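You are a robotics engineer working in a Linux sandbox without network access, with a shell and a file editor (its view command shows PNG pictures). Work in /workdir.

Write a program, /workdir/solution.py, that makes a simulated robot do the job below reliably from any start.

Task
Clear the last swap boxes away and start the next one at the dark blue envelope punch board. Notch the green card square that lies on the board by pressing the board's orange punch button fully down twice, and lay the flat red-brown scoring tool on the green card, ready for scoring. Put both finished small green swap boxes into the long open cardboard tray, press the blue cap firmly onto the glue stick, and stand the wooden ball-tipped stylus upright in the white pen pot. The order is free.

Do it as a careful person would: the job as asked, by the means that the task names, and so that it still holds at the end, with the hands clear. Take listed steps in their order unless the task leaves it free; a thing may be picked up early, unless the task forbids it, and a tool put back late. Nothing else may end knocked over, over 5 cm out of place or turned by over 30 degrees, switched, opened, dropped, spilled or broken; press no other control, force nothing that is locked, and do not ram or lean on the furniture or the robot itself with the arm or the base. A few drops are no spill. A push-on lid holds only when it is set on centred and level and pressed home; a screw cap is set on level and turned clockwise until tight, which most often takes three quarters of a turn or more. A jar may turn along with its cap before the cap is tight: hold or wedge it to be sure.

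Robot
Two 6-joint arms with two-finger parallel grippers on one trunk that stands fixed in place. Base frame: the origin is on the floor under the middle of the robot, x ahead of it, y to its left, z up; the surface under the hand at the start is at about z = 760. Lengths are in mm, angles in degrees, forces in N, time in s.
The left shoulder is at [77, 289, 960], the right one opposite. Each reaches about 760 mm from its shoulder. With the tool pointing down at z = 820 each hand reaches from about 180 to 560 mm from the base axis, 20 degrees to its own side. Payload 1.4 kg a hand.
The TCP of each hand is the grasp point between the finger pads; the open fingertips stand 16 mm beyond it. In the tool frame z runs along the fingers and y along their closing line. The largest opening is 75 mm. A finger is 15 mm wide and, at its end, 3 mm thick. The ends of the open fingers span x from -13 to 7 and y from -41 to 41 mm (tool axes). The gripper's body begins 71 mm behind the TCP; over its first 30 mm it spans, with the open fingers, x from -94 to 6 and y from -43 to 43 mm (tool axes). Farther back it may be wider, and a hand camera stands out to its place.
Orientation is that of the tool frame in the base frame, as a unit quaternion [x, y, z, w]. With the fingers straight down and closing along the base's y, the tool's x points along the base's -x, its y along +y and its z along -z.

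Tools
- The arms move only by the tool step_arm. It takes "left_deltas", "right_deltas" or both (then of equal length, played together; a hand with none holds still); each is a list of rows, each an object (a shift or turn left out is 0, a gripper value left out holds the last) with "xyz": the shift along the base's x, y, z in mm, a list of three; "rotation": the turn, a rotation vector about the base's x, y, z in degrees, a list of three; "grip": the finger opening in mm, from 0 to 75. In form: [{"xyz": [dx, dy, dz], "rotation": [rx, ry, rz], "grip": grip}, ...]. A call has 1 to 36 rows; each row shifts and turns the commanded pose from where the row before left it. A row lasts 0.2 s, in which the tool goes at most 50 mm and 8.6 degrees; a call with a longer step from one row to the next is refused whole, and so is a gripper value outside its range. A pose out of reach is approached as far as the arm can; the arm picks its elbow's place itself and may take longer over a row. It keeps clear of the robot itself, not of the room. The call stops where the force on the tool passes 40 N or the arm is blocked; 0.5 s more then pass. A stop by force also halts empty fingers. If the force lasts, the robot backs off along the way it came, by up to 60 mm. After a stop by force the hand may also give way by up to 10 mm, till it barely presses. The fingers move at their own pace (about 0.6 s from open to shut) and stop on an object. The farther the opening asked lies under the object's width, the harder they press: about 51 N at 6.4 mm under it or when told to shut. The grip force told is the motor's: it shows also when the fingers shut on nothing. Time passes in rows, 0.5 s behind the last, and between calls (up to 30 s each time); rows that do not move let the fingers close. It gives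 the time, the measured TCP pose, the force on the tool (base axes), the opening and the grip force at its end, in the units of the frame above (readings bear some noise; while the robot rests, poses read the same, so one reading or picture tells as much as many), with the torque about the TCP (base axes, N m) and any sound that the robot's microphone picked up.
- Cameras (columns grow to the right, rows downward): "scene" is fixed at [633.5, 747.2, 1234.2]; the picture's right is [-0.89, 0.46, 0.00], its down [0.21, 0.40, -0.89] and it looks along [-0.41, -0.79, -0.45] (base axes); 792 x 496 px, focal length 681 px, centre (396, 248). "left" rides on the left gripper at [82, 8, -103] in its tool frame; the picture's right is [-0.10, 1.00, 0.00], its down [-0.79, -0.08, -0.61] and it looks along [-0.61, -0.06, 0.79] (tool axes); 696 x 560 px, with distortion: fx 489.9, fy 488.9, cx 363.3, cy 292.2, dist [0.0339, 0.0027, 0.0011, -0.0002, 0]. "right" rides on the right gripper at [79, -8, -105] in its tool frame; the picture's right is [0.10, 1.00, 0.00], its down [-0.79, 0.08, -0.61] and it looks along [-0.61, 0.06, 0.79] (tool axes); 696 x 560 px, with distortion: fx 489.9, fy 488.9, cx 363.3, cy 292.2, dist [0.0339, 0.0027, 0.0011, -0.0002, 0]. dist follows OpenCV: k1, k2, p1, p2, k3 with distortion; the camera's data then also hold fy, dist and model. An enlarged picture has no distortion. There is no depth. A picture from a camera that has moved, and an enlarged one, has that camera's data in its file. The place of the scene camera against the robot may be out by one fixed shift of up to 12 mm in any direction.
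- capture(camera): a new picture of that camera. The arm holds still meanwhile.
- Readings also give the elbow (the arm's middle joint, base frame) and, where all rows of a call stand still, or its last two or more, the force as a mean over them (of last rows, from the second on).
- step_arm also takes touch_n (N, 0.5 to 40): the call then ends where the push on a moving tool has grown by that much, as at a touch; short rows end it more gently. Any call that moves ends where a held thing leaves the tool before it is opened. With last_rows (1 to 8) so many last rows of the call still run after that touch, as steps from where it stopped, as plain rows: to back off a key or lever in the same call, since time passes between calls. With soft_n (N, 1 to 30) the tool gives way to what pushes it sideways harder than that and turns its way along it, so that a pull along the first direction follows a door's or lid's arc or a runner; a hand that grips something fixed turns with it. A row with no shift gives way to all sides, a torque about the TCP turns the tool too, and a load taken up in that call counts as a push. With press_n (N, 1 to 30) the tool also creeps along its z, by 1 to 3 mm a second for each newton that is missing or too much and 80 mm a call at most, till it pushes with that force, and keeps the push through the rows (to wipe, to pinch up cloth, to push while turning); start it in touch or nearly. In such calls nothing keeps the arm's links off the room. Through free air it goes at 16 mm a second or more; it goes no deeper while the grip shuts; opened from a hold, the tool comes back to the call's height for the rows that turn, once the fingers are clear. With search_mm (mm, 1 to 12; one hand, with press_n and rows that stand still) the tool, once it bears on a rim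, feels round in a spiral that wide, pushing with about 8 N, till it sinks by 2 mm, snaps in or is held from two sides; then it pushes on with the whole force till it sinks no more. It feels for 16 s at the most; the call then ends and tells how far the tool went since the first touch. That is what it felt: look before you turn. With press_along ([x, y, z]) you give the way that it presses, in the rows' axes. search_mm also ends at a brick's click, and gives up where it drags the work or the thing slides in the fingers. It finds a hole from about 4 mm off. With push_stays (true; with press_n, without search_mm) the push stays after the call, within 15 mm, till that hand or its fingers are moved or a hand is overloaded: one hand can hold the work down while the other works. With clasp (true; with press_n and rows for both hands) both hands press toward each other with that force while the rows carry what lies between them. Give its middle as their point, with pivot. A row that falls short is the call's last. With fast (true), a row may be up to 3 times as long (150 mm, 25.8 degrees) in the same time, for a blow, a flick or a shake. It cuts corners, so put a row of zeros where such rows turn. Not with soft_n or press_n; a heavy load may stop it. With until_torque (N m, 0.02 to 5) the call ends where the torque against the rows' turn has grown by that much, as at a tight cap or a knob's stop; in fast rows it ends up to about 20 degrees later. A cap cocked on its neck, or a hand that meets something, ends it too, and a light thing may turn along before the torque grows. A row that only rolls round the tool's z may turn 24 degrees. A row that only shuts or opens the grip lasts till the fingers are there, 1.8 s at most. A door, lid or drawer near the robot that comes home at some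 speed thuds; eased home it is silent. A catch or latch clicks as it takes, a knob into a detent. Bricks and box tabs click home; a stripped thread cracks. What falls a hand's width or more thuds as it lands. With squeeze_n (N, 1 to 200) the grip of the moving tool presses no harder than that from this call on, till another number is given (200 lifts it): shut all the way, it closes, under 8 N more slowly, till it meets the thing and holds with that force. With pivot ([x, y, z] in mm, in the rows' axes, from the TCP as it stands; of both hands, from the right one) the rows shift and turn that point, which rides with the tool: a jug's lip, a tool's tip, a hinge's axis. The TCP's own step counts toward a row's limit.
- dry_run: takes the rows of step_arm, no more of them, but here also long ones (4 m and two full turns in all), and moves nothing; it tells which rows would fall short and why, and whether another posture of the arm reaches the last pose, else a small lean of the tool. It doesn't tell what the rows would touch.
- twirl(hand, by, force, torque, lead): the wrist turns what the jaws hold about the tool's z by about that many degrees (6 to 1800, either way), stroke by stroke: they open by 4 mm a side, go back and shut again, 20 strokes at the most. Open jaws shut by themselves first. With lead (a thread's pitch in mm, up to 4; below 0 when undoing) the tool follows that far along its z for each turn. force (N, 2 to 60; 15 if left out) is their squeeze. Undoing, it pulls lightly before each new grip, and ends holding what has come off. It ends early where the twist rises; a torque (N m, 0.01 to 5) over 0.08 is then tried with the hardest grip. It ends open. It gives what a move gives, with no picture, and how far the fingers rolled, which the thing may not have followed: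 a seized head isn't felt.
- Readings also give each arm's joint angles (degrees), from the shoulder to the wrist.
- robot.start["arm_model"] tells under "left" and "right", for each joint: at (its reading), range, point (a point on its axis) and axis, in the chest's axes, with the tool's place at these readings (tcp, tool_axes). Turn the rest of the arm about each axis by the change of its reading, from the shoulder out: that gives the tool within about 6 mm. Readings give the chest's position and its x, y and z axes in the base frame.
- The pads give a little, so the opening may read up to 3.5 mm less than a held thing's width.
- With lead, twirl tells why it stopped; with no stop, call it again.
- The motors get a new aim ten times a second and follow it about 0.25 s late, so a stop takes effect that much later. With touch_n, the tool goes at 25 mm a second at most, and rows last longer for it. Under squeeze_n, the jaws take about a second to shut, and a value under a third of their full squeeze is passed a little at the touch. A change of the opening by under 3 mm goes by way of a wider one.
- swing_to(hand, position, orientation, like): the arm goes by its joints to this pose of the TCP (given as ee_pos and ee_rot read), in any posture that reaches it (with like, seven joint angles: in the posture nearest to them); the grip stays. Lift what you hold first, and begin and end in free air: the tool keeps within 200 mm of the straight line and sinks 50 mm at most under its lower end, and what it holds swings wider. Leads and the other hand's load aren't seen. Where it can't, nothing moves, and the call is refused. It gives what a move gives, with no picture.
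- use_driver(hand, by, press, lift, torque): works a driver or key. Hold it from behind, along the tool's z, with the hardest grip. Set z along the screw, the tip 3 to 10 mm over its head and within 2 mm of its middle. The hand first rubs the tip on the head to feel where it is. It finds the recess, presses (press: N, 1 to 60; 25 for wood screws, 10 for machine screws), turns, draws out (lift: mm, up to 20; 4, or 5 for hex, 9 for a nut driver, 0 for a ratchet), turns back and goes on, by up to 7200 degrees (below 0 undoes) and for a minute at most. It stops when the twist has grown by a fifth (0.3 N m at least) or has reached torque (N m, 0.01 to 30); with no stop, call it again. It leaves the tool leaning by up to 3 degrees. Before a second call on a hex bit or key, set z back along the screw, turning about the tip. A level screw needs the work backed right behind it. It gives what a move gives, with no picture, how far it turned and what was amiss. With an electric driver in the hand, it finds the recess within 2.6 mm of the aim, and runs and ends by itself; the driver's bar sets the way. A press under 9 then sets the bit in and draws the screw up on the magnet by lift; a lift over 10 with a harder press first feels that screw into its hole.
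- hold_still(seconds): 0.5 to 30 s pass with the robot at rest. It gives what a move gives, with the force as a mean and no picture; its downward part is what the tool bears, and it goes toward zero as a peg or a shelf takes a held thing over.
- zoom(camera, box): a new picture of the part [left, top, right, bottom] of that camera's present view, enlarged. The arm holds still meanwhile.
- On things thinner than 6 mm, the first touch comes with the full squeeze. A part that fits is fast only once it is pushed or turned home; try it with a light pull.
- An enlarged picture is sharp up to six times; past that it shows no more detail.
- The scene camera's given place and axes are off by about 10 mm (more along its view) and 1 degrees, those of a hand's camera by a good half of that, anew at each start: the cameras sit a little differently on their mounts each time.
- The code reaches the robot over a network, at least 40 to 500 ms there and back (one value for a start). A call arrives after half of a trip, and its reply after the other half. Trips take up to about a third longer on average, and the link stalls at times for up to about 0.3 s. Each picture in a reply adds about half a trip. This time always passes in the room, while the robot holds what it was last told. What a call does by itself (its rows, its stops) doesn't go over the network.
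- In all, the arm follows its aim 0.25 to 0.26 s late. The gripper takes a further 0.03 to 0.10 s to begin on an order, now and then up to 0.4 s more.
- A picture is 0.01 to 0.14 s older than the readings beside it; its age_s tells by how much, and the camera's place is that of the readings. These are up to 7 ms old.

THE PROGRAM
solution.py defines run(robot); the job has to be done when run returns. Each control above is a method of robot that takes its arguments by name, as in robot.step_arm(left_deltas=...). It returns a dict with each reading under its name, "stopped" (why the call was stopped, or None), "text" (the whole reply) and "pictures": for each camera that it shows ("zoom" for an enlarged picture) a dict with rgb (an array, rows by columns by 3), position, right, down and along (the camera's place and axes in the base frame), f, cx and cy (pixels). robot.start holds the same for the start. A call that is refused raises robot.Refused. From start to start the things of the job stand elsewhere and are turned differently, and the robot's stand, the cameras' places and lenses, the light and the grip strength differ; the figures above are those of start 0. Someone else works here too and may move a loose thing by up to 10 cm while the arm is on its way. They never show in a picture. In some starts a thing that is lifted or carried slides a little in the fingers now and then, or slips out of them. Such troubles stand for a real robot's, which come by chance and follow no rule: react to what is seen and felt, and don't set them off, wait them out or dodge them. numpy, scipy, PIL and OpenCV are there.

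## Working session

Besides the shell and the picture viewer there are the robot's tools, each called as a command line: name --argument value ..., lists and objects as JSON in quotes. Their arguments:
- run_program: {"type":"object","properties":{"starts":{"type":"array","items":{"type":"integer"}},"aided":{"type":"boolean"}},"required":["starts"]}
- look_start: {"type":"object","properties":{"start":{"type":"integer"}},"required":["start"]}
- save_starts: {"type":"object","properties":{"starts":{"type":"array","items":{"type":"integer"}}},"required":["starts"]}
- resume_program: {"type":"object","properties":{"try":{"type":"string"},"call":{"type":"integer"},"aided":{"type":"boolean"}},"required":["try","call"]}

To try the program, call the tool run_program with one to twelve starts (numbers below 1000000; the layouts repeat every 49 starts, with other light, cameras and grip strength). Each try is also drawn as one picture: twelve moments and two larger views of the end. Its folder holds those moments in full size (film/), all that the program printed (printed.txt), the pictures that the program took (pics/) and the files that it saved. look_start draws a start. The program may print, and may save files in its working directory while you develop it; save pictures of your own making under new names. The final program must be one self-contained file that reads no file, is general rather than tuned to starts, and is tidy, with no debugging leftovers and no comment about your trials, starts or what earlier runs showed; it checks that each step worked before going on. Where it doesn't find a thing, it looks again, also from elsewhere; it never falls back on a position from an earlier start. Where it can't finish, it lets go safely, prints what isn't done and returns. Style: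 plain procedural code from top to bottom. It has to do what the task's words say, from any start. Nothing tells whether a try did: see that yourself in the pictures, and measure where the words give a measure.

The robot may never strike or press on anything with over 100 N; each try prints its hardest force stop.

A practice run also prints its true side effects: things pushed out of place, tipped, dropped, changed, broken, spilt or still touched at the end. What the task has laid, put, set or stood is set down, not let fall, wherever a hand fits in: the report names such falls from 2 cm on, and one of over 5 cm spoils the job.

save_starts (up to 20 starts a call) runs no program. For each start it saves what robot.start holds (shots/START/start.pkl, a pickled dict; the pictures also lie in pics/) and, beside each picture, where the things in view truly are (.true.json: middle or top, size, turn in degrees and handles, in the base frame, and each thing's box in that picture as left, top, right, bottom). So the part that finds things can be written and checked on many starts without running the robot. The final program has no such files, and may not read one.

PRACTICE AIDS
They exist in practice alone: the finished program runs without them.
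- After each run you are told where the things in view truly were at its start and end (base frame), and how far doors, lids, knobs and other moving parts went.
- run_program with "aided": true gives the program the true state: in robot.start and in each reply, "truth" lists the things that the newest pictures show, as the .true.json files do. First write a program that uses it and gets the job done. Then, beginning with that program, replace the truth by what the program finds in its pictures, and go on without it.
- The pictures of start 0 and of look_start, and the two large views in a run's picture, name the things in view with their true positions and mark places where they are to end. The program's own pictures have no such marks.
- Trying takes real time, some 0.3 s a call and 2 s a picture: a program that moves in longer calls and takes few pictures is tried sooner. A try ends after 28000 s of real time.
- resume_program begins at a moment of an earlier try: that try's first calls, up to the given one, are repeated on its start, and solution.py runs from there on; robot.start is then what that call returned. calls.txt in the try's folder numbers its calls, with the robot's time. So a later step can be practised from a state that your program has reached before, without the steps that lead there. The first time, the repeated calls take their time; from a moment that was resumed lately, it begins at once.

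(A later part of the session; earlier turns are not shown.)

```bash
cd /workdir; cat dev/steps.py
```

```text
from itertools import chain
from core import *
from sight import *


# ---------------------------------------------------------------- ways to take things and to set them down

ROUND = np.arange(0, 360, 10.0)
AHEAD = np.array([1.0, 0.0, 0.0])
SPARE = 16.0


def tips_at(along, yaw, tilt, roll, aside, width, gap, depth, liking=0.0):
    """Grips with the fingertips a gap above a thing's foot, and the pads, at that depth beyond the TCP, over its axis."""
    axes = attitude(yaw, tilt, roll)
    pads = apply(axes, np.array([-2.0, 0.0, depth])) * [1, 1, 0]
    place = np.outer(along, AHEAD) - pads + np.outer(gap + 0.7 + 2.4 * axes[:, 2, 0] + np.abs(axes[:, 2]) @ [10.6, 10.0, 16.0], UP)
    ways = make_ways(place, yaw, tilt, roll, aside, width + SPARE + 2 * np.abs(aside), liking)
    return ways[ways[:, OPENING] <= 75]


def width_in(grips):
    """How wide the thing is between the fingers."""
    return grips[..., OPENING] - SPARE - 2 * np.abs(grips[..., ASIDE])


def box_grips():
    """Across either side, also askew, since the box turns square to the fingers as they shut."""
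    side, skew, tilt, aside = combinations(ROUND[::9], [-30, -20, -10, 0, 10, 20, 30], np.arange(0, 49, 4.0), [-8, 0, 8])
    width = (np.where(side % 180, 54, 36) + 18 * np.abs(heading(skew)[:, 1])) / heading(skew)[:, 0]
    return tips_at(0 * side, side + skew, tilt, 0, aside, width, 3, 9, -0.25 * np.abs(skew))


def cap_grips():
    return tips_at(*combinations(0, ROUND, np.arange(0, 49, 3.0)), 0, 0, 25.5, 9, 7)


def low_enough(grips):
    """Leave out grips on a thin thing whose higher fingertip would pass over it."""
    rise = (grips[:, OPENING] - SPARE) * np.abs(heading(grips[:, ROLL])[:, 1])
    return grips[(grips[:, ASIDE] * grips[:, ROLL] >= 0) | (rise <= 3)]


def stylus_grips():
    along, yaw, tilt, *rest = combinations([-41, 0, 28], [0, 180], np.arange(-30, 19, 6.0), *[[-14, -7, 0, 7, 14]] * 2)
    return low_enough(tips_at(along, yaw, tilt, *rest, 7, 0, 11, -3.0 * (along > 0) - 0.15 * np.maximum(tilt, 0)))


def tool_grips():
    along, *rest = combinations([-28, -5, 15], [0, 180], np.arange(-20, 21, 5.0), [-5, 0, 5], [-20, -10, 0, 10, 20])
    return low_enough(tips_at(along, *rest, 18, 0, 13, -0.15 * np.abs(along + 5)))


def laid(grips, spots, yaws):
    """For each grip, the ways to set the thing down as it lay, at any of the spots and turned by any of the yaws."""
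    spot, yaw = combinations(np.arange(len(spots)), yaws)
    grips = grips[:, None]
    places = np.array(spots)[spot] + apply(turn(np.outer(yaw, UP)), grips[..., :3])
    return make_ways(places, (grips[..., YAW] + yaw) % 360, grips[..., TILT], 0, 0, width_in(grips) + SPARE, 0)


def box_drops(job, name, grips):
    """Into either half of the tray, or into the half that the other box has left free."""
    tray, other = job.things["tray"], job.things.get("second box" if name == "first box" else "first box")
    sides = [-np.sign((other.place - tray.place) @ heading(tray.yaw))] if other and in_tray(job, other) else [-1, 1]
    return laid(grips, [(45 * side, 0, 4) for side in sides], ROUND)


def cap_drops(job, name, grips):
    return laid(grips, [CAP_SEAT * UP], ROUND)


def stylus_drops(job, name, grips):
    """With the held end leaning a little away from the hand and close to the far rim, so that it stays steep."""
    end = np.where(grips[:, :1] > 15, -1, 1)
    foot = apply(np.swapaxes(attitude(*grips[:, YAW:ASIDE].T), 1, 2), 54 * end * AHEAD + 4.5 * UP - grips[:, :3]) * [1, 0, 1]
    yaw, lean, gap = combinations(ROUND[::2], [7.0, 11.0], [-1.0, 4.0, 9.0, 14.0])
    forwards = end * np.cos(np.radians(grips[:, YAW, None]))
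    tilt = grips[:, TILT, None] - (90 - lean) * forwards
    spot = np.outer(4 + gap, UP) + ((1.65 * lean - 25) * forwards)[..., None] * heading(yaw)
    return make_ways(spot - apply(attitude(yaw, tilt), foot.round()[:, None]), yaw, tilt, 0, 0, 19, -0.3 * (lean - 7) - 0.7 * (gap + 1))


def toward_ruler(job):
    card = job.things["card"]
    return bearing(job.things["button"].place - card.place) - card.yaw


def tool_drops(job, name, grips):
    """Onto the card, more or less along the ruler that bears the button."""
    return laid(grips, [2.5 * UP - 4 * heading(toward_ruler(job))], toward_ruler(job) + np.r_[60:121:10, 240:301:10])


def board_drops(job, name, grips):
    """Onto the board beside the card, where either hand can take the thing anew."""
    ruler = toward_ruler(job)
    spots = [2.5 * UP + 90 * heading(ruler + side) - 12 * heading(ruler) for side in (-90, 90)]
    return laid(grips, spots, ruler + np.r_[-40:41:20, 140:221:20])


HANDLING = {
    "box": SimpleNamespace(grips=box_grips(), thinnest=30, touch=0, squeeze=20, goal="tray", drops=box_drops, hover=HOVER,
                           load=[(0, 10, 33)]),
    "cap": SimpleNamespace(grips=cap_grips(), thinnest=19, touch=0, squeeze=40, goal="stick", drops=cap_drops, hover=45,
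                           load=[(0, 14, 19)]),
    "stylus": SimpleNamespace(grips=stylus_grips(), thinnest=1.5, touch=5, squeeze=30, goal="pot", drops=stylus_drops, hover=115,
                              load=[(-50, 4, 6), (0, 4, 6), (50, 4, 6)]),
    "tool": SimpleNamespace(grips=tool_grips(), thinnest=10, touch=5, squeeze=30, goal="card", drops=tool_drops, hover=HOVER,
                            load=[(-48, 3, 10), (0, 3, 10), (48, 3, 10)]),
}


def plan_for(job, name, goal, drops, hover, bonus=0.0):
    """The arm and grip that suit best both where a thing lies and a goal; a bonus may favour some of the drops there."""
    plan = SimpleNamespace(name=name, goal=goal, drops=drops, hover=hover, bonus=bonus, score=-np.inf)
    grips = HANDLING[kind_of(name)].grips
    for arm in job.arms.values():
        scores = rate(job, arm, name, grips, HOVER)
        good = np.argsort(-scores)[:min(400, np.isfinite(scores).sum())]
        if len(good):
            scores = scores[good] + (rate(job, arm, goal, drops(job, name, grips[good]), hover) + bonus).max(1)
            if scores.max() > plan.score:
                plan.score, plan.arm, plan.grip = scores.max(), arm, grips[good[scores.argmax()]]
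    return plan


def best_plan(job, name):
    """Straight to the thing's goal or, if that is awkward, first to a place on the board from which it is easier."""
    how = HANDLING[kind_of(name)]
    plan = plan_for(job, name, how.goal, how.drops, how.hover)
    if plan.score < 2:
        plain = how.grips[~how.grips[:, ROLL:OPENING].any(1)]
        onward = np.vstack([rate(job, arm, "card", board_drops(job, name, plain), HOVER)
                            + rate(job, arm, how.goal, how.drops(job, name, plain), how.hover).max(1, keepdims=True)
                            for arm in job.arms.values()])
        plan = max(plan, plan_for(job, name, "card", board_drops, HOVER, onward.max(0) - 24), key=lambda plan: plan.score)
    if plan.score == -np.inf:
        raise Trouble("no hand has room for the " + name)
    return plan


def best_way(job, arm, name, ways, hover, bonus=0.0):
    scores = rate(job, arm, name, ways, hover) + bonus
    if scores.max() == -np.inf:
        raise Trouble("the hand has no room at the " + name)
    return ways[scores.argmax()]


# ---------------------------------------------------------------- taking and setting down

def holds(job, plan):
    return HANDLING[kind_of(plan.name)].thinnest < job.now[plan.arm.hand + "_opening"] < width_in(plan.grip) + 4


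def pick(job, name):
    """Take a thing and lift it; gives the plan for it."""
    how = HANDLING[kind_of(name)]
    for _ in range(4):
        locate(job, name), locate(job, how.goal), locate(job, "card"), locate(job, "button")
        plan = best_plan(job, name)
        arm = take_turn(job, plan.arm)
        place, axes = stance(job.things[name], plan.grip)
        swing(job, arm, perch(place, axes, HOVER), axes, grip=plan.grip[OPENING], rest=1)
        if still_there(job, arm, name):
            break
    else:
        raise Trouble(f"the {name} does not stay in its place")
    place, axes = stance(job.things[name], plan.grip)
    line(job, arm, place + 28 * UP, axes, rest=1)
    left = sink(job, arm, place - how.touch * UP)
    note(job, arm, "at", name, left)
    if left > how.touch + 5:
        raise Trouble(f"the fingers met something on their way down to the {name}")
    if how.touch:
        bear(job, arm, -2 * UP, rows=2)
    if how.touch and plan.grip[ROLL]:
        set_grip(job, arm, width_in(plan.grip) + 6)
        sink(job, arm, place - (how.touch + 2) * UP, step=3.0)
        bear(job, arm, -2 * UP, rows=2)
    set_grip(job, arm, 0, squeeze_n=how.squeeze)
    if plan.grip[ASIDE] or plan.grip[LIKING] < -4:
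        set_grip(job, arm, job.now[arm.hand + "_opening"] + 8)
        set_grip(job, arm, 0)
    note(job, arm, "shut", name, plan.grip)
    if not holds(job, plan):
        raise Trouble("the fingers missed the " + name)
    plan.origin, plan.pose, job.held = job.things.pop(name), hand_pose(job, arm), plan
    place, axes = plan.pose
    plan.foot = (plan.origin.place - place) @ axes * [1, 0, 1]
    yaw, tilt = plan.grip[YAW:ROLL]
    plan.grip = make_ways(-attitude(yaw, tilt) @ plan.foot, yaw, tilt, 0, 0, width_in(plan.grip) + SPARE, 0)
    arm.load = np.array([(*(placed(x * AHEAD + z * UP, plan.origin) - place) @ axes * [1, 0, 1], radius) for x, z, radius in how.load])
    lift(job, arm, HOVER)
    return plan


def bring(job, plan):
    """Look whether the goal is still there and carry the held thing over it; gives the hand's pose to set it down."""
    goal = look_for(job, plan.arm, plan.goal)
    drops = plan.drops(job, plan.name, plan.grip[None])[0]
    place, axes = stance(goal, best_way(job, plan.arm, plan.goal, drops, plan.hover, plan.bonus))
    swing(job, take_turn(job, plan.arm), place + plan.hover * UP, axes, rest=1)
    snap(job, plan.arm)
    if not holds(job, plan):
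        raise Trouble(f"the {plan.name} has slipped out")
    return place, axes


def release(job, plan):
    """Open the fingers, note where the thing has been left, and draw the hand back."""
    arm = plan.arm
    place, axes = hand_pose(job, arm)
    set_grip(job, arm, min(75, job.now[arm.hand + "_opening"] + 12))
    job.held, arm.load = None, EMPTY
    yaw = bearing(axes @ plan.pose[1].T @ heading(plan.origin.yaw))
    job.things[plan.name] = job.things["pot"] if plan.goal == "pot" else SimpleNamespace(place=place + axes @ plan.foot, yaw=yaw)
    lift(job, arm, 50, pace=12)


def set_down(job, plan, place, axes):
    line(job, plan.arm, place + 14 * UP, axes, rest=1)
    left = sink(job, plan.arm, place)
    note(job, plan.arm, "down", left)
    if left > 14:
        raise Trouble(f"the {plan.name} met something on its way down")
    release(job, plan)
    look_for(job, plan.arm, plan.name)


def move_thing(job, name):
    plan = pick(job, name)
    set_down(job, plan, *bring(job, plan))


# ---------------------------------------------------------------- the cap

CAP_RADIUS, NECK_RADIUS = 12.6, 10.3


def watch_from_the_side(job, holder, target):
    """Bring the other hand to where its camera sees a target across the holder's line of sight."""
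    arm = other_arm(job, holder)
    places, axes, _, _, _, far = stations(job, arm, target, np.arange(230, 420, 30.0), 16.0)
    sights = (target - places - axes @ arm.eye) / far[:, None]
    across = np.abs(sights @ hand_pose(job, holder)[1][:, 1])
    best = np.argmax(across - 0.001 * far)
    swing(job, arm, places[best], axes[best], rest=1, grip=75)
    note(job, arm, "side", across[best], far[best], sights[best])


def upright_axis(views, middle, radius, heights):
    """Where an upright cylinder near that middle stands, from its outline at these heights in two pictures."""
    for reach in (6.0, 2.0):
        steps, normals, offsets = np.arange(-reach, reach, 0.05), [], []
        for view in views:
            across, edges = heading(bearing(middle - view.place) + 90), 1.0
            for side in (-radius, radius):
                strip = sample(view.rgb, project(view, middle + (side + steps[:, None]) * across + heights[:, None, None] * UP))
                rise = np.gradient(cv2.GaussianBlur(np.log(strip + 10), (0, 0), 2), axis=1)
                edges *= 0.002 + cv2.GaussianBlur(np.linalg.norm(rise, axis=2), (0, 0), 2 * reach).mean(0)
            normals.append(across)
            offsets.append(steps[np.argmax(edges)])
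        middle = middle + np.linalg.solve([*normals, UP], [*offsets, 0])
    return middle


def cap_offset(job, plan):
    """How far the stick's neck stands beside the held cap, from an enlarged picture of each hand."""
    place, axes = hand_pose(job, plan.arm)
    cap, stick = place + axes @ plan.foot, job.things["stick"]
    views = [enlarged(job, arm, (cap + stick.place + 72 * UP) / 2, 30.0) for arm in job.arms.values()]
    cap = upright_axis(views, cap, CAP_RADIUS, np.linspace(1.5, 6, 20))
    stick.place = upright_axis(views, stick.place, NECK_RADIUS, np.linspace(64, 74, 40))
    note(job, plan.arm, "cap in hand", (cap - place) @ axes, plan.foot, "cap", cap, "stick", stick.place)
    return (stick.place - cap) * [1, 1, 0]


def fit_cap(job, name):
    """Lower the cap over the stick's neck, aiming anew where it lands on the rim, and press it till it snaps home."""
    plan = pick(job, name)
    arm, (seat, axes) = plan.arm, bring(job, plan)
    if plan.goal != "stick":
        return set_down(job, plan, seat, axes)
    watch_from_the_side(job, arm, job.things["stick"].place + 80 * UP)
    snap(job, other_arm(job, arm))
    job.heard = ""
    for _ in range(12):
        line(job, arm, seat + 36 * UP, axes, pace=10, rest=1)
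        offset = cap_offset(job, plan)
        seat[:2] = (hand_pose(job, arm)[0] + offset)[:2]
        if np.linalg.norm(offset) < 5:
            sink(job, arm, seat + 23 * UP)
            note(job, arm, "aim", hand_pose(job, arm)[0] - seat)
            push(job, arm, (seat[2] + 7 - hand_pose(job, arm)[0][2]) * UP, pace=3, rest=1)
            note(job, arm, "peck", hand_pose(job, arm)[0] - seat)
            if hand_pose(job, arm)[0][2] < seat[2] + 13.5:
                break
        line(job, arm, seat + 46 * UP, axes, pace=12)
    else:
        raise Trouble("the cap does not go over the stick's neck")
    sink(job, arm, seat + UP)
    for force in (4, 8, 12, 15, 18, 21, 24, 27, 30):
        if "snap" in job.heard:
            break
        bear(job, arm, 0.5 * (seat - hand_pose(job, arm)[0]) * [1, 1, 0] - force * UP, rest=2)
        note(job, arm, "press", force, hand_pose(job, arm)[0] - seat)
    if "snap" not in job.heard and hand_pose(job, arm)[0][2] > seat[2] + 2:
        raise Trouble("the cap does not snap home")
    job.capped = True
    bear(job, arm, -UP)
    note(job, arm, "eased", hand_pose(job, arm)[0] - seat)
    release(job, plan)
    job.things["stick"].place[:2] = job.things[name].place[:2]
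    look_for(job, arm, name)


# ---------------------------------------------------------------- the button

def press_button(job, name):
    """Press the button once, harder each time till it clicks home, and let it come up again."""
    ways = tips_at(*combinations(0, ROUND, 21), 0, 0, -SPARE, 24, 16)
    for _ in range(4):
        arm = take_turn(job, min(job.arms.values(), key=lambda arm: np.linalg.norm(locate(job, name).place - arm.points[0])))
        way = best_way(job, arm, name, ways, HOVER)
        place, axes = stance(job.things[name], way)
        swing(job, arm, perch(place, axes, HOVER), axes, grip=0, rest=1, squeeze_n=200)
        if still_there(job, arm, name):
            break
    else:
        raise Trouble("the button does not stay in its place")
    place, axes = stance(job.things[name], way)
    along = attitude(bearing(place - arm.points[0]), 18.0)[:, 2]
    line(job, arm, place + 14 * UP, axes, rest=1)
    sink(job, arm, place - 8 * UP)
    note(job, arm, "on button")
    job.heard = ""
    for force in (28, 41, 28, 45, 28, 49):
        try:
            bear(job, arm, force * along, rows=4 if force < 30 else 2, rest=4)
        except Trouble:
            pass
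        pressed = "click" in job.heard
        note(job, arm, "press", force)
        if pressed:
            break
    job.presses += pressed
    bear(job, arm, 0 * along)
    line(job, arm, place + 30 * UP, axes)
    if not pressed:
        raise Trouble("the button did not click")


# ---------------------------------------------------------------- the job

UNEXPLORED = [(400, 0, 1000, TABLE + 100)]
CHORES = {"button": (press_button, "the card is not notched twice"),
          "first box": (move_thing, "a swap box is not in the tray"),
          "second box": (move_thing, "a swap box is not in the tray"),
          "cap": (fit_cap, "the cap is not on the glue stick"),
          "stylus": (move_thing, "the stylus is not in the pen pot"),
          "tool": (move_thing, "the scoring tool is not on the card")}


def is_done(job, name):
    thing, kind = job.things.get(name), kind_of(name)
    if kind == "button":
        return job.presses >= 2
    goal = job.things.get(HANDLING[kind].goal)
    if not thing or not goal:
        return False
    if kind == "box":
        return in_tray(job, thing)
    return np.linalg.norm((thing.place - goal.place)[:2]) < 20 and (kind != "cap" or job.capped)


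def recover(job):
    """After a step has failed: put a held thing back where it was, and lift the hand clear."""
    arm, plan = job.busy, job.held
    if plan and not holds(job, plan):
        job.held, arm.load = None, EMPTY
    elif plan:
        arm = take_turn(job, plan.arm)
        lift(job, arm, 50)
        swing(job, arm, plan.pose[0] + HOVER * UP, plan.pose[1])
        plan.goal = None
        return set_down(job, plan, *plan.pose)
    if hand_pose(job, arm)[0][2] < TABLE + 110:
        lift(job, arm, 50, grip=min(75, job.now[arm.hand + "_opening"] + 10))


def attempt(job, step, *arguments, **options):
    """Whether a step goes through."""
    try:
        step(job, *arguments, **options)
    except (Trouble, job.robot.Refused) as trouble:
        print(f"{step.__name__.replace('_', ' ')}: {trouble}")
        note(job, job.busy, "TROUBLE", step.__name__, [a for a in arguments if isinstance(a, str)], trouble)
        return False
    return True


def work(job, name):
    for _ in range(5):
        if is_done(job, name):
            return
        if not attempt(job, CHORES[name][0], name):
            any(attempt(job, recover) for _ in range(3))


def sight_card(view):
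    corners = card_corners(view)
    return [] if corners is None else [(view, corners)]


def first_sight_of_card(job, arm):
    """Have a hand look at green patches, in the first pictures or else round the table, till it sees the whole card."""
    start = job.robot.start
    first = (make_view(picture, job.arms.get(camera), start) for camera, picture in sorted(start["pictures"].items()))
    for view in chain(first, look_round(job)):
        outline = card_outline(view)
        if outline is not None:
            seen = sight_card(look_at(job, arm, on_level(view, outline * 1.0, CARD_TOP).mean(0), 390))
            if seen:
                return seen
    raise Trouble("the card cannot be found")


def calibrate_arms(job):
    """Have each hand look at the card from many sides, and find from that how far the arms' readings are out."""
    sightings, card = {}, None
    for _ in range(2):
        for hand, arm in job.arms.items():
            seen = sightings[hand] = sightings.get(hand) or first_sight_of_card(job, arm)
            for pose in card_stations(job, arm, card_pose(*seen[0])[0] if card is None else card, [view.q for view, _ in seen]):
                if attempt(job, swing, take_turn(job, arm), *pose, rest=1):
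                    seen += sight_card(snap(job, arm))
        card = calibrate(list(sightings.values()))
    if min(map(len, sightings.values())) < 5:
        raise Trouble("the hand cameras see too little of the card")
    note(job, arm, "calibrated", card, [len(seen) for seen in sightings.values()], [(a.offsets, a.mount, a.foot) for a in job.arms.values()])


def run(robot):
    arms = {hand: make_arm(robot.start, hand) for hand in HANDS}
    job = SimpleNamespace(robot=robot, now=robot.start, arms=arms, busy=arms["left"], held=None, things={}, clutter=UNEXPLORED,
                          presses=0, capped=False, heard="")
    job.out = open("out.txt", "w", buffering=1)
    if any(attempt(job, calibrate_arms) for _ in range(3)):
        attempt(job, survey)
        for _ in range(3):
            for name in CHORES:
                work(job, name)
            if attempt(job, survey) and all(is_done(job, name) for name in CHORES):
                break
    attempt(job, park, job.busy)
    for name, (_, lack) in CHORES.items():
        if not is_done(job, name):
            print("Not done:", lack)
    return job
```

View /workdir/start0/pics/000_scene.png

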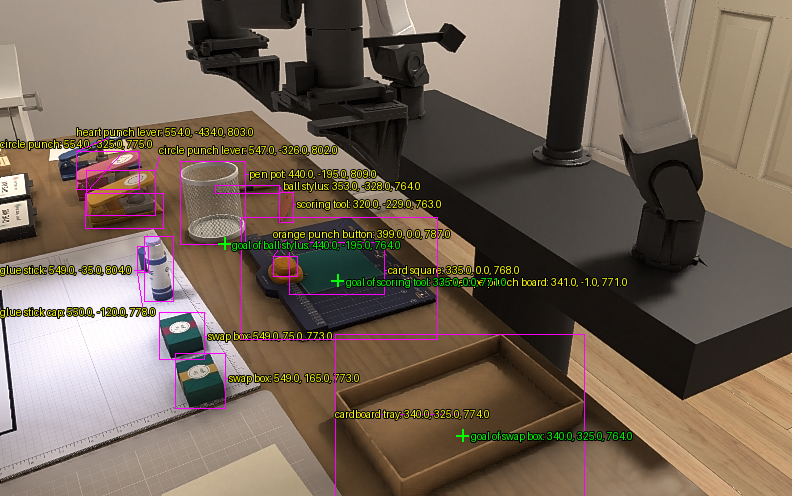

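```bash
cd /workdir; ls runs | tail -12; ls runs/032_start31; for r in runs/031_* runs/032_*; do echo == $r; grep -n -i "stylus\|TROUBLE" $r/out.txt | grep -v "^[0-9]*:      " | cut -c1-210 | head -24; done
```

```text
030_start27
030_start31
030_start33
030_start34
030_start4
030_start9
031_start31
031_start34
032_start1
032_start14
032_start3
032_start31
arms.pkl
calls.txt
film
film.png
log.pkl
out.txt
pics
printed.txt
solution.py
== runs/031_start31
1:30 l TROUBLE swing [] there is no free way for the hand [222.6 221.  898.9] F [ 0.8 -2.2  1.6] o 75.1 
2:40 l TROUBLE swing [] the arm fell short of its aim [114.2  35.4 927.2] F [ 1.9 -5.2  1.8] o 75.1 
3:78 r TROUBLE swing [] the arm fell short of its aim [118.4  37.4 926.5] F [0.4 5.  0.9] o 74.7 
56:493 r sighted stylus [ 331.5 -319.   760. ] [1.5 0.  0. ] 1 0.85 [ 326.7 -318.6  836.7] F [ 3.8  0.6 -0.9] o 22.8 
57:507 r at stylus 3.7936231275887167 [ 329.7 -319.5  775.5] F [-0.9  0.4  8.1] o 22.5 
58:511 r shut stylus [  2.   -0.   16.7 180.    0.    0.    0.   23.   -0. ] [ 330.1 -319.7  776. ] F [ 0.3 -0.2  2.1] o 8.2 
61:536 r sighted stylus [272.  -39.7 768. ] [ 0.   0.  -4.4] 359 0.91 [245.8 -79.4 988. ] F [ 0.2  0.6 -1.4] o 74.6 
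62:559 l sighted stylus [272.  -40.7 768. ] [ 0. -1.  0.] 360 0.92 [251.1 -62.1 844.7] F [0.2 0.7 0.3] o 23.2 
63:575 l at stylus 3.4573610302082898 [249.4 -58.7 783.2] F [ 1.4 -0.4  5.5] o 23.2 
64:578 l shut stylus [ 29.   -0.   16.7 180.    0.    0.    0.   23.   -3. ] [250.4 -59.  783.5] F [-2.1  3.4  2.2] o 6.8 
67:605 l sighted stylus [271.2 -40.1 768. ] [ 0.  -1.  -3.6] 1 0.91 [259.7 -10.7 959.9] F [-0.7 -0.9 -1.6] o 74.4 
68:626 r sighted stylus [266.7 -35.6 768. ] [-4.5  4.5  0. ] 0 0.85 [302.1 -68.3 844.9] F [0.  0.8 2.3] o 22.4 
69:643 r at stylus 1.59223646120563 [301.4 -64.4 782.6] F [-1.1  0.3  7.1] o 22.5 
70:646 r shut stylus [-45.8   0.   18.    0.   -6.    0.    0.   23.   -0. ] [301.6 -64.1 782.9] F [1.3 1.9 1.9] o 6.1 
73:672 r sighted stylus [270.5 -40.6 768. ] [ 0.5 -1.5 -3. ] -0 0.90 [244.4 -79.6 988. ] F [ 1.2  1.  -1.8] o 75.4 
74:694 l sighted stylus [270.  -41.1 768. ] [-0.5 -0.5  0. ] 1 0.92 [232.3 -70.9 848.3] F [-2.   3.9  0.2] o 23.5 
75:711 l at stylus 3.627152000938281 [233.2 -69.6 783.3] F [0.6 1.3 7.1] o 23.5 
76:715 l shut stylus [-47.    0.   16.7   0.    0.    0.    0.   23.   -0. ] [233.6 -69.4 783.7] F [0.2 1.1 1.3] o 5.9 
77:717 l TROUBLE move_thing ['stylus'] stopped in row 5 (left hand): the held thing left the tool; the commanded pose is now the measured one [234.5 -71.5 844.6] F [0.2 0.  0.1] o 0.0 stopped in row 5 (left han
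99:874 l sighted stylus [264.5 -57.  768. ] [ 2.5 -2.   0. ] 0 0.93 [216.3 -50.  846. ] F [ 0.5 -0.5  1.8] o 22.8 
100:890 l at stylus 3.6179079032217487 [218.1 -54.7 783.3] F [ 2.2 -2.7  5.8] o 22.8 
101:894 l shut stylus [-47.    0.   16.7   0.    0.    0.    0.   23.   -0. ] [217.8 -54.8 783.7] F [-0.1 -0.5  2. ] o 5.8 
104:918 l sighted stylus [275.6 -37.3 768. ] [-0.5  0.  -1.8] 359 0.92 [254.2   5.5 983.5] F [-0.3 -0.9 -2.1] o 74.9 
122:1060 l sighted stylus [276.  -36.5 768. ] [ 2. -1.  0.] 0 0.91 [240.4 -29.  847.8] F [-4.3  8.3 -0.3] o 37.0 
== runs/031_start34
1:21 l TROUBLE swing [] there is no free way for the hand [266.2 210.9 895.9] F [ 2.4 -0.4  1.9] o 74.9 
31:285 l TROUBLE move_thing ['second box'] stopped in row 9 (left hand): the held thing left the tool; the commanded pose is now the measured one [432.5 236.6 938.9] F [-4.7  1.  -0.2] o 19.6 stopped in row 9 (
68:495 r sighted stylus [ 448.5 -277.   760. ] [1.5 2.  0. ] -1 0.86 [ 411.5 -311.5  835.3] F [ 4.5  1.3 -1.2] o 22.9 
69:507 r at stylus 4.22888952221399 [ 414.2 -309.5  775.9] F [-3.7  1.7  6.2] o 23.1 
70:510 r shut stylus [-47.    0.   16.7   0.    0.    0.    0.   23.   -0. ] [ 414.9 -309.2  776.8] F [-0.1 -0.4  1.6] o 6.3 
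73:532 r sighted stylus [320.4 -40.5 768. ] [-2.  -1.  -2.5] -1 0.92 [291.9 -73.4 987.4] F [3.7 4.4 1.1] o 75.1 
74:560 l sighted stylus NO [289.3 -75.2 848.1] F [-1.6  4.8  1.2] o 37.0 
75:565 l sighted stylus [318.4 -43.  768. ] [-2.  -2.5  0. ] -0 0.92 [300.2  -8.9 953.4] F [-0.7 -0.2 -2.2] o 75.2 
76:579 l at stylus 4.3995659665986295 [289.  -75.6 784.1] F [ 1.9 -4.8  3.7] o 36.5 
77:583 l shut stylus [-43.   -0.   16.7 180.    0.    0.    7.   37.   -0. ] [288.9 -75.2 784.2] F [ 0.7 -1.9  2.3] o 5.2 
80:607 l sighted stylus [ 362. -180.  760.] [0. 0. 0.] 0 0.33 [306.  -78.4 947.7] F [-3.2  5.5 -2.7] o 74.9 
83:624 l TROUBLE move_thing ['tool'] the arm fell short of its aim [ 236.1 -149.7  777. ] F [ 0.2 -2.1  4. ] o 74.8 
85:640 l TROUBLE move_thing ['tool'] the arm fell short of its aim [ 236.  -151.7  782.4] F [ 0.6 -0.1  1.7] o 74.9 
89:663 l TROUBLE move_thing ['tool'] stopped in row 5 (left hand): the held thing left the tool; the commanded pose is now the measured one [ 235.9 -149.1  831.6] F [ 0.6  0.  -0.2] o 0.0 stopped in row 5 (left
== runs/032_start1
29:257 l TROUBLE move_thing ['second box'] the fingers missed the second box [543.2 127.1 785.6] F [-2.1  1.   1.1] o 0.0 
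50:377 r sighted stylus [ 348.5 -316.   760. ] [ 0.  -0.5  0. ] 0 0.79 [ 347.1 -315.   836.2] F [0.7 0.4 1.3] o 23.1 
51:387 r at stylus 6.18515418416473 [ 346.6 -315.2  777.9] F [-2.3 -0.4  7.1] o 22.7 
52:389 r shut stylus [-2.   0.  16.7  0.   0.   0.   0.  23.  -0. ] [ 347.2 -315.3  778.3] F [ 0.6 -0.1  2. ] o 8.2 
55:409 r sighted stylus [317.9 -37.9 768. ] [-0.5  1.  -3.4] -2 0.88 [ 287.1  -78.3 1002.7] F [ 0.   0.6 -3.5] o 75.0 
56:425 r sighted stylus [319.4 -37.4 768. ] [1.5 0.5 0. ] 1 0.90 [277.8 -66.  846.5] F [ 1.1 -1.4  0.7] o 22.8 
57:435 r at stylus 5.452221321269121 [283.8 -63.9 785.9] F [-0.9 -2.6  4.7] o 22.8 
58:438 r shut stylus [-44.1   0.   17.5   0.    6.    0.    0.   23.   -0.9] [284.4 -64.3 786.3] F [1.4 0.6 0.5] o 6.6 
61:456 r sighted stylus [324.7 145.5 768. ] [ 0.5  5.  -3. ] 1 0.90 [283.6  65.1 991.9] F [4.7 9.4 3.3] o 74.6 
62:470 l sighted stylus [320.2 140.  768. ] [-4.5 -5.5  0. ] -1 0.66 [377.4 186.1 849.8] F [-6.   1.3  0.8] o 22.8 
63:484 l at stylus 2.2179524938937902 [344.5 159.4 786.3] F [-2.4  1.   4.4] o 22.8 
64:486 l TROUBLE move_thing ['stylus'] stopped in row 1 (left hand): the held thing left the tool; the commanded pose is now the measured one [343.5 160.1 787.4] F [-1.4  0.3  1.4] o 0.1 stopped in row 1 (left 
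65:493 l sighted stylus NO [368.1 178.5 849.5] F [-5.  -0.2  0.8] o 23.0 
66:497 l sighted stylus NO [277.4 171.9 997.1] F [ 3.1 -0.7  0.8] o 74.9 
67:500 l sighted stylus NO [266.1 139.1 998.1] F [ 3.  -1.1  1.5] o 74.9 
68:505 l sighted stylus NO [327.9 189.5 997.5] F [-1.4  0.8 -0.3] o 74.9 
90:591 l TROUBLE move_thing ['stylus'] no hand has room for the stylus [379.8 356.2 989.2] F [5.3 0.4 2.1] o 74.9 
128:794 l TROUBLE move_thing ['stylus'] no hand has room for the stylus [382.1 356.9 989.1] F [5.7 1.4 1.8] o 74.9 
160:952 r TROUBLE move_thing ['stylus'] no hand has room for the stylus [ 370.1 -422.3  991.7] F [ 1.  -0.2  0.1] o 75.2 
== runs/032_start14
25:228 l TROUBLE move_thing ['first box'] the fingers missed the first box [547.  168.4 781.3] F [-2.2  0.2  0.8] o 0.0 
52:394 r sighted stylus [ 401.5 -367.   760. ] [ 1.  -0.5  0. ] -1 0.83 [ 393.  -367.4  839.4] F [0.3 1.1 1.8] o 23.1 
53:405 r at stylus 5.083492098447664 [ 398.7 -367.6  777.6] F [-0.9  0.9  5.8] o 23.0 
54:408 r shut stylus [  3.1  -0.   17.5 180.    6.    0.    0.   23.   -0.9] [ 399.5 -367.5  778. ] F [ 2.6 -0.5  1.1] o 7.9 
57:428 r sighted stylus [314.8 -81.4 768. ] [-1.5  1.5 -2.8] -1 0.91 [ 281.  -121.3 1001.7] F [-2.6 -1.8 -3.6] o 74.8 
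58:442 r sighted stylus [315.8 -80.9 768. ] [1.  0.5 0. ] 0 0.91 [289.8 -99.4 843.9] F [-3.2 -2.4  1.7] o 24.6 
59:453 r at stylus 4.544704947799005 [290.8 -98.1 784.2] F [-1.2 -2.   5. ] o 22.6 
60:456 r shut stylus [ 30.   -0.   16.7 180.    0.    0.    0.   23.   -3. ] [291.3 -98.  784.5] F [0.8 1.  1.3] o 7.0 
63:475 r sighted stylus [325.7  98.5 768. ] [ 0.   2.5 -2.4] -2 0.89 [277.8  17.2 985.4] F [2.1 2.8 0.7] o 75.1 
64:489 l sighted stylus NO [376.9 133.7 848.4] F [-1.8  1.   0.7] o 23.9 
65:494 l sighted stylus [325.2  94.5 768. ] [-0.5 -4.   0. ] 2 0.93 [289.1 131.8 998.4] F [ 2.1 -1.  -0.5] o 75.3 
66:509 l at stylus 3.0615031709064624 [359.4 120.  786. ] F [-0.4 -1.2  4.6] o 24.2 
67:512 l shut stylus [-42.5   0.   19.9 180.  -18.    0.    0.   23.   -0. ] [359.3 120.1 786.4] F [0.4 0.1 1.9] o 6.1 
70:534 l sighted stylus NO [365.9 -92.  962.3] F [-7.   9.3 -4.1] o 75.1 
71:537 l sighted stylus NO [ 286.6 -155.1  936. ] F [ 2.6 -5.4  1. ] o 75.1 
72:542 l sighted stylus NO [448.6 -36.1 938.4] F [-1.3  0.4 -0.6] o 75.1 
== runs/032_start3
1:21 l TROUBLE swing [] there is no free way for the hand [255.  211.3 899.3] F [ 1.4 -1.5  1.2] o 74.9 
2:59 r TROUBLE swing [] there is no free way for the hand [161.2 -68.7 916.8] F [1.8 2.3 1. ] o 74.9 
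63:420 r sighted stylus NO [ 385.  -263.4  839.4] F [-0.2  0.1  1.6] o 23.3 
64:423 r sighted stylus [ 326.  -248.5  760. ] [1. 0. 0.] 0 0.78 [ 273.3 -266.1  990.7] F [3.1 0.6 1.4] o 74.5 
65:438 r at stylus 5.014120784562579 [ 366.8 -253.7  781. ] F [-2.8 -0.6  3.7] o 23.4 
66:445 r shut stylus [-42.5   1.4  21.  180.  -18.    7.    0.   23.   -0. ] [ 368.8 -254.5  779.9] F [ 0.2 -0.1  2.1] o 5.5 
69:467 r sighted stylus [ 419.5 -163.5  760. ] [0. 0. 0.] 0 0.34 [ 371.8 -186.   989.9] F [-3.8  0.  -1.7] o 74.7 
107:662 r TROUBLE move_thing ['stylus'] no hand has room for the stylus [ 370.  -422.9  989.1] F [3.1 0.6 0. ] o 74.7 
139:825 l TROUBLE move_thing ['stylus'] no hand has room for the stylus [381.4 355.4 988.8] F [ 0.   0.  -0.6] o 74.9 
== runs/032_start31
1:25 l TROUBLE swing [] there is no free way for the hand [223.4 219.9 897.3] F [ 1.1 -0.4  2.4] o 75.1 
2:25 l TROUBLE swing [] there is no free way for the hand [223.4 219.9 897.3] F [ 1.1 -0.4  2.4] o 75.1 
48:419 r sighted stylus [ 332.  -318.5  760. ] [ 0.5 -2.   0. ] -1 0.85 [ 328.3 -317.2  835.4] F [-0.1  1.1  1.5] o 22.7 
49:434 r at stylus 2.639530799821955 [ 329.7 -319.1  774.3] F [-4.2  0.2  7.2] o 22.5 
50:437 r shut stylus [  2.   -0.   16.7 180.    0.    0.    0.   23.   -0. ] [ 329.5 -319.1  775.2] F [-1.4  0.4  2. ] o 8.4 
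53:461 r sighted stylus [264.7 -37.8 768. ] [-3.   1.  -3.4] -1 0.91 [ 238.1  -84.6 1002.1] F [ 1.2  0.8 -2.1] o 74.8 
54:484 l sighted stylus [266.2 -39.3 768. ] [ 1.5 -1.5  0. ] 0 0.93 [241.7 -59.4 843.8] F [-1.4  3.2  0.8] o 22.9 
55:498 l at stylus 3.472013266824206 [242.7 -58.1 783.2] F [-0.2 -1.7  4.5] o 22.9 
56:502 l shut stylus [ 30.   -0.   16.7 180.    0.    0.    0.   23.   -3. ] [243.1 -58.1 783.4] F [-0.9  1.5  2. ] o 6.4 
59:526 l sighted stylus [272.6 140.8 768. ] [-2.  -0.5 -3.4] -3 0.91 [ 237.6  175.8 1002.4] F [ 0.2 -0.3 -2. ] o 74.9 
60:539 l sighted stylus [274.1 139.8 768. ] [ 1.5 -1.   0. ] 0 0.92 [251.  160.4 844.7] F [-2.5  1.4  0.7] o 24.9 
61:553 l at stylus 4.1208516471795065 [252.1 160.4 783.8] F [-1.1 -0.3  6.1] o 23.0 
62:556 l shut stylus [ 30.   -0.   16.7 180.    0.    0.    0.   23.   -3. ] [252.7 160.4 784. ] F [-0.6 -0.1  0.6] o 6.5 
65:579 l sighted stylus [273.7 142.5 768. ] [-1.5  0.  -4.4] -0 0.92 [ 237.5  176.5 1002.7] F [ 0.5  0.6 -1.7] o 75.2 
66:588 l sighted stylus NO [347.8 166.5 849.3] F [-1.8 -1.1 -0.2] o 22.7 
67:593 l sighted stylus [273.7 142.5 768. ] [0. 0. 0.] 0 0.93 [237.  176.9 998.6] F [ 2.5 -1.2  1.5] o 75.0 
68:613 l at stylus 1.4309544738819113 [316.  157.2 785.5] F [-0.1  0.   2.1] o 22.6 
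69:616 l shut stylus [-44.8   0.   21.1 180.  -30.    0.    0.   23.   -0. ] [316.8 156.7 785.7] F [-2.5  0.4  2. ] o 0.0  heard: thud
70:616 l TROUBLE move_thing ['stylus'] the fingers missed the stylus [316.8 156.7 785.7] F [-2.5  0.4  2. ] o 0.0  heard: thud
71:624 l sighted stylus NO [345.9 166.3 849.7] F [-4.2  0.2  1.1] o 22.9 
72:628 l sighted stylus NO [237.3 177.6 999.3] F [ 2.  -1.8  1.3] o 75.0 
73:632 l sighted stylus NO [222.2 144.9 999.2] F [ 3.8 -1.5  1.5] o 75.0 
74:638 l sighted stylus NO [288.  190.5 997.6] F [-3.3  0.2 -2.1] o 75.0 
105:803 r TROUBLE move_thing ['stylus'] the stylus cannot be found [ 372.5 -345.4 1018. ] F [ 4.  -0.1  1.7] o 74.8 
```

```bash
cd /workdir; cp dev/core.py dev/core_c6.py; cp dev/sight.py dev/sight_c6.py; cp dev/steps.py dev/steps_c6.py; cat dev/t_plan.py; echo ----; cat dev/t_move.py; echo ----; cat dev/data.py; echo ----; cat dev/lib.py | sed -n 1,200p | grep -n "class Log" -A40; cat dev/aided.py
```

```text
import os,sys,pickle,time; sys.path.insert(0,'/workdir/dev')
from steps import *
from truth import things
from aided import truths
rng=np.random.default_rng(int(sys.argv[1]))
for s in map(int,sys.argv[2:]) if sys.argv[2:] else range(39):
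    st=pickle.load(open(f'/workdir/shots/{s}/start.pkl','rb')); job=SimpleNamespace(arms={h:make_arm(st,h) for h in HANDS})
    job.things={}; job.clutter=[]
    for n,t in sorted(truths(things(s)),key=lambda x:-x[1].place[1]): job.things[('second box' if 'first box' in job.things else 'first box') if n=='box' else n]=t
    for t in things(s):
        if t['name']=='circle punch' and 'centre' in t: job.clutter=[(t['centre'][0]+dx,t['centre'][1]+dy,25,822) for dx in (-30,0,30) for dy in (0,-109)]
    for a in job.arms.values(): set_errors(a,rng.normal(size=18)*SPREAD)
    out=[]; t0=time.time()
    for n in os.environ.get('N','first box,second box,cap,stylus,tool').split(','):
        try:
            P=best_plan(job,n); arm,g=P.arm,P.grip
            d=best_way(job,arm,P.goal,P.drops(job,n,g[None])[0],P.hover,P.bonus); sc=rate(job,arm,n,g,HOVER)
            if P.drops is board_drops or sc<float(os.environ.get('B',99)): out.append('RELAY '*(P.drops is board_drops)+'%s %s x%3d y%4d t%3d r%3d a%3d %3.0f >y%4d t%3d %3.0f'%(n[:3],arm.hand[0],g[0],wrap(g[3]+job.things[n].yaw),g[4],g[5],g[6],sc,wrap(d[3]+job.things[P.goal].yaw),d[4],rate(job,arm,P.goal,d,P.hover)))
            if 'box' in n: job.things[n].place=placed(np.array([45*np.sign(d[0]),0,4]),job.things['tray'])
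        except (Trouble,KeyError) as e: out.append('%s FAIL %s'%(n[:3],e))
    if out: print(s,*out,'%.0fs'%(time.time()-t0),sep='|')
----
"""planner under mover: t_move.py seed n kinds"""
import os,sys,pickle,time,copy,glob; sys.path.insert(0,'/workdir/dev')
from steps import *
np.set_printoptions(precision=0,suppress=True,linewidth=200)
seed,n=int(sys.argv[1]),int(sys.argv[2]); rng=np.random.default_rng(seed)
from truth import things
from aided import truths
JOBS=[pickle.load(open(f,'rb')) for f in sorted(glob.glob('/workdir/ds/job_*.pk'))]
def free(job,name):
    t=job.things[name]; tops,r=BULKS[kind_of(name)]; P=placed(np.reshape(tops,(-1,3)),t)
    card=job.things['card'].place
    if (P[:,0]-r<card[0]-130).any(): return False
    if (np.abs(P[:,:2]-card[:2]-[6,0])<[93+r+5,134+r+5]).all(1).any(): return False
    if (np.abs(((P-job.things['tray'].place)@turn(job.things['tray'].yaw*UP))[:,:2])<[100+r+5,65+r+5]).all(1).any(): return False
    O=obstacles(job,job.arms['left'],name)
    O=O[O[:,3]>TABLE+15.5] if 0 else O
    d=np.linalg.norm(P[:,None,:2]-O[:,:2],axis=-1)-O[:,2]*(O[:,2]<80)-r
    return d.min()>float(os.environ.get('GAP',12))
for k in range(n):
  for name in sys.argv[3].split(','):
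    i=rng.integers(len(JOBS)); job=copy.deepcopy(JOBS[i]); t=job.things[name]; p0=t.place.copy()
    if name=='tool': job.things['stylus']=job.things['pot']
    for _ in range(100):
        t.place=p0+(rng.uniform(60,100)*heading(rng.uniform(0,360)) if not os.environ.get('STILL') else 0)
        if free(job,name) or os.environ.get('STILL'): break
    else: continue
    t0=time.time()
    try:
        P=best_plan(job,name); g=P.grip
        print(name[:3],'OK',i,t.place[:2],P.arm.hand[0],'RELAY'*(P.drops is board_drops),'y%d t%d r%d a%d sc%.0f'%(*g[YAW:OPENING],rate(job,P.arm,name,g,HOVER)),'%.0fs'%(time.time()-t0),flush=True)
    except Trouble as e: print(name[:3],'FAIL',i,t.place[:2],'%.0f'%t.yaw,'shoulder',min(np.linalg.norm((t.place-a.points[0])[:2]) for a in job.arms.values()).round(),'pot',(job.things['pot'].place-t.place)[:2],'stick',(job.things['stick'].place-t.place)[:2],flush=True)
----
import sys; sys.path.insert(0,'/workdir/dev')
from load import *
import aided, os
def dataset(run):
    """calibrated views of a run, each with .things = truth in the calibrated frame"""
    run=glob.glob(f'/workdir/runs/{run}')[0]
    L,A,V=load(run); arms,shift=pickle.load(open(run+'/arms.pkl','rb'))
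    for h in HANDS: A[h].offsets,A[h].mount,A[h].foot=arms[h].offsets,arms[h].mount,arms[h].foot
    V=[v for v in V if not v.zoom]
    for v in V:
        locate_view(v); v.things=aided.truths(v.truth or [])
        for n,t in v.things: t.place=t.place+shift
    return V
def mosaic(views,z,step=1.0,box=(50,-650,750,650),img=lambda v:v.rgb):
    xs=np.arange(box[2],box[0],-step); ys=np.arange(box[3],box[1],-step)
    P=np.stack(np.broadcast_arrays(xs[:,None],ys[None],z*1.0),-1); S=0;W=0
    for v in views:
        px=project(v,P); w=sample(v.free,px); w=w*w
        im=sample(img(v),px); S=S+im*(w[...,None] if im.ndim==3 else w); W=W+w
    return S/np.maximum(W,1e-3)[...,None] if S.ndim==3 else S/np.maximum(W,1e-3),W
def get(run):
    V=pickle.load(open(f'/workdir/ds/{run}.pkl','rb'))
    for v in V:
        logs=np.log(cv2.GaussianBlur(v.rgb.astype(np.float32),(0,0),0.8)+4)
        v.light,v.red,v.blue=logs[...,1],logs[...,0]-logs[...,1],logs[...,2]-logs[...,1]
        v.load=getattr(v,'load',EMPTY); locate_view(v)
    return V
RUNS=sorted(os.path.basename(f)[:-4] for f in glob.glob('/workdir/ds/*.pkl'))
def crop(v,t,z,half,step=0.5):
    xs=np.arange(-half[0],half[0]+1e-3,step); ys=np.arange(half[1],-half[1]-1e-3,-step)
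    P=placed(np.stack(np.broadcast_arrays(xs[None],ys[:,None],z*1.0),-1),t); px=project(v,P)
    return sample(v.rgb,px),sample(v.free,px)
----
7:class Log:
8-    def __init__(s,robot):
9-        s.r=robot; s.start=robot.start; s.last=robot.start; s.log=[('start',{},robot.start)]; s.Refused=robot.Refused
10-    def __getattr__(s,n):
11-        def f(**k):
12-            r=getattr(s.r,n)(**k); s.log.append((n,k,r))
13-            if 'time' in r: s.last=r
14-            else: r['readings']={a:b for a,b in s.last.items() if a not in('pictures','truth','arm_model')}
15-            return r
16-        return f
17-    def save(s): pickle.dump(s.log,open('log.pkl','wb'))
18-def pose(r,h): return np.array(r[h+'_ee_pos']),R.from_quat(r[h+'_ee_rot']).as_matrix()
19-def rows(dp,rv,step=30,turn=6,grip=None):
20-    n=int(max(1,np.ceil(np.linalg.norm(dp)/step),np.ceil(np.linalg.norm(rv)/turn)))
21-    out=[{'xyz':list(map(float,np.array(dp)/n)),'rotation':list(map(float,np.array(rv)/n))} for i in range(n)]
22-    if grip is not None: out[0]['grip']=grip
23-    return out
24-def move(rb,h,p,Rt=None,grip=None,step=30,hold=1,**k):
25-    p0,R0=pose(rb.last,h)
26-    rv=np.zeros(3) if Rt is None else R.from_matrix(Rt@R0.T).as_rotvec(degrees=True)
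27-    return rb.step_arm(**{h+'_deltas':rows(np.array(p)-p0,rv,step,grip=grip)+[{}]*hold},**k)
28-J=[0,1,3,4,5,6]
29-def fk(m,q,chest=np.array([0,0,960.]),full=False):
30-    T=np.eye(3); t=np.zeros(3); pts=[]; ax=[]
31-    for j in J:
32-        a=np.array(m['axis'][j]); a=a/np.linalg.norm(a); c=np.array(m['point'][j])
33-        pts.append(T@c+t+chest); ax.append(T@a)
34-        Q=R.from_rotvec(a*(q[j]-m['at'][j]),degrees=True).as_matrix()
35-        t=t+T@(c-Q@c); T=T@Q
36-    Rt=T@R.from_matrix(np.array(m['tool_axes']).T).as_matrix()
37-    p=T@np.array(m['tcp'])+t+chest
38-    return (p,Rt,np.array(pts),np.array(ax)) if full else (p,Rt)
39-def ik(m,p,Rt,q0):
40-    q=np.array(q0,float)
41-    for i in range(30):
42-        p0,R0,pts,ax=fk(m,q,full=True)
43-        e=np.r_[p-p0,R.from_matrix(Rt@R0.T).as_rotvec()*200]
44-        if np.linalg.norm(e)<1e-3: break
45-        Jm=np.vstack([np.cross(ax,p0-pts).T,ax.T*200])
46-        q[J]+=np.clip(np.degrees(np.linalg.solve(Jm.T@Jm+np.eye(6),Jm.T@e)),-20,20)
47-    return q
import sys,pickle,os,traceback
import core,sight,steps
from steps import *
from lib import Log
np.set_printoptions(precision=1,suppress=True,linewidth=200)
TN={'orange punch button':'button','cardboard tray':'tray','glue stick':'stick','glue stick cap':'cap','scoring tool':'tool','ball stylus':'stylus','pen pot':'pot','card square':'card','swap box':'box'}
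def truths(truth):
    out=[]
    for t in truth:
        if 'centre' not in t or t['name'] not in TN or (t['name']=='card square' and t['centre'][2]<766): continue
        n=TN[t['name']]; p=np.array(t['centre']); p[2]={'button':768.7,'card':768.7}.get(n) or t['foot_top_z'][0]
        out.append((n,SimpleNamespace(place=p,yaw=t.get('yaw',0) if n not in('stick','cap','pot','button') else 0.,t=t)))
    return out
def last_truth(job,count):
    T=[r['truth'] for n,k,r in job.robot.log if n=='capture' and k['camera']!='scene'][-count:]
    return [t for tr in T for t in tr]
def find(job,views,name,near,reach):
    c=[t for n,t in truths(last_truth(job,len(views))) if n==kind_of(name)]
    for t in c: t.place=t.place+job.shift
    if name=='stylus': c=[t for t in c if t.t['size'][2]<30 and t.t['foot_top_z'][1]<800]
    if 'box' in name:
        o=job.things.get('second box' if name=='first box' else 'first box')
        c=[t for t in c if not o or np.linalg.norm((t.place-o.place)[:2])>25]
    if near: c=[t for t in c if np.linalg.norm((t.place-near.place)[:2])<reach]
    if not c: print('   not seen',name,near and near.place,reach,file=job.out); return None
    t=c[-1]
    if near and kind_of(name) in('box','tray'): t.yaw=near.yaw+wrap(t.yaw-near.yaw,180)
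    if near and kind_of(name)=='card': t.yaw=near.yaw+wrap(t.yaw-near.yaw,90)
    if near and np.linalg.norm(t.place-near.place)>3: print('   moved',name,near.place,t.place,near.yaw,t.yaw,file=job.out)
    return t
def clutter(job,views):
    for t in last_truth(job,len(views)):
        if t['name']=='circle punch': return [(t['centre'][0]+dx,t['centre'][1]+dy,25,822) for dx in (-30,0,30) for dy in (0,-109)]
    return []
def watch(job):
    """print whatever has changed place, by the scene camera's truth"""
    r=job.robot.r.capture(camera='scene'); new={}
    for t in r['truth']:
        if 'centre' in t: new.setdefault(t['name'],[]).append((*t['centre'],t.get('yaw',0),t.get('tilt',0)))
    for n,l in new.items():
        for p in l:
            old=job.seen.get(n,[])
            if old and len(old)>=len(l) and min(np.abs(np.subtract(p[:3],o[:3])).max() for o in old)>3 and not (job.held and TN.get(n)==kind_of(job.held.name)):
                print('   CHANGE %.0f'%job.now['time'],n,old,'->',p,'hand',hand_pose(job,job.busy)[0],file=job.out)
        if len(l)>=len(job.seen.get(n,[])): job.seen[n]=l
def make(robot):
    rb=Log(robot); job=SimpleNamespace(robot=rb,now=rb.start,things={},clutter=[(400,0,1000,860)],held=None,done=set(),presses=0,seen={},heard='')
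    job.out=open('out.txt','w',buffering=1)
    return job
def begin(robot,state=None):
    job=make(robot); rb=job.robot
    if state:
        vars(job).update(pickle.load(open(state,'rb')))
        for a in job.arms.values(): a.parked=getattr(a,'parked',False)
        job.now=rb.hold_still(seconds=0.5); return job
    A=job.arms={h:make_arm(rb.start,h) for h in HANDS}; job.busy=A['left']
    c=[t for n,t in truths(rb.start['truth']) if n=='card'][0].place; S=[]
    for h in ('right','left'):
        arm=take_turn(job,A[h]); seen=[]
        for p,ax in card_stations(job,arm,c):
            swing(job,arm,p,ax,rest=1); v=snap(job,arm); k=card_corners(v)
            if k is not None: seen.append((v,k))
        S.append(seen)
    card,res=calibrate(S); print(card,res,[len(s) for s in S],[(a.offsets,a.mount,a.foot) for a in A.values()],file=job.out)
    job.shift=np.r_[card[:2]-c[:2],0]
    return job
def keep(job,tag):
    pickle.dump({k:v for k,v in vars(job).items() if k not in('robot','now','out')},open(f'state_{tag}.pkl','wb')); print('STATE',tag,'calls',len(job.robot.log)-1,file=job.out)
```

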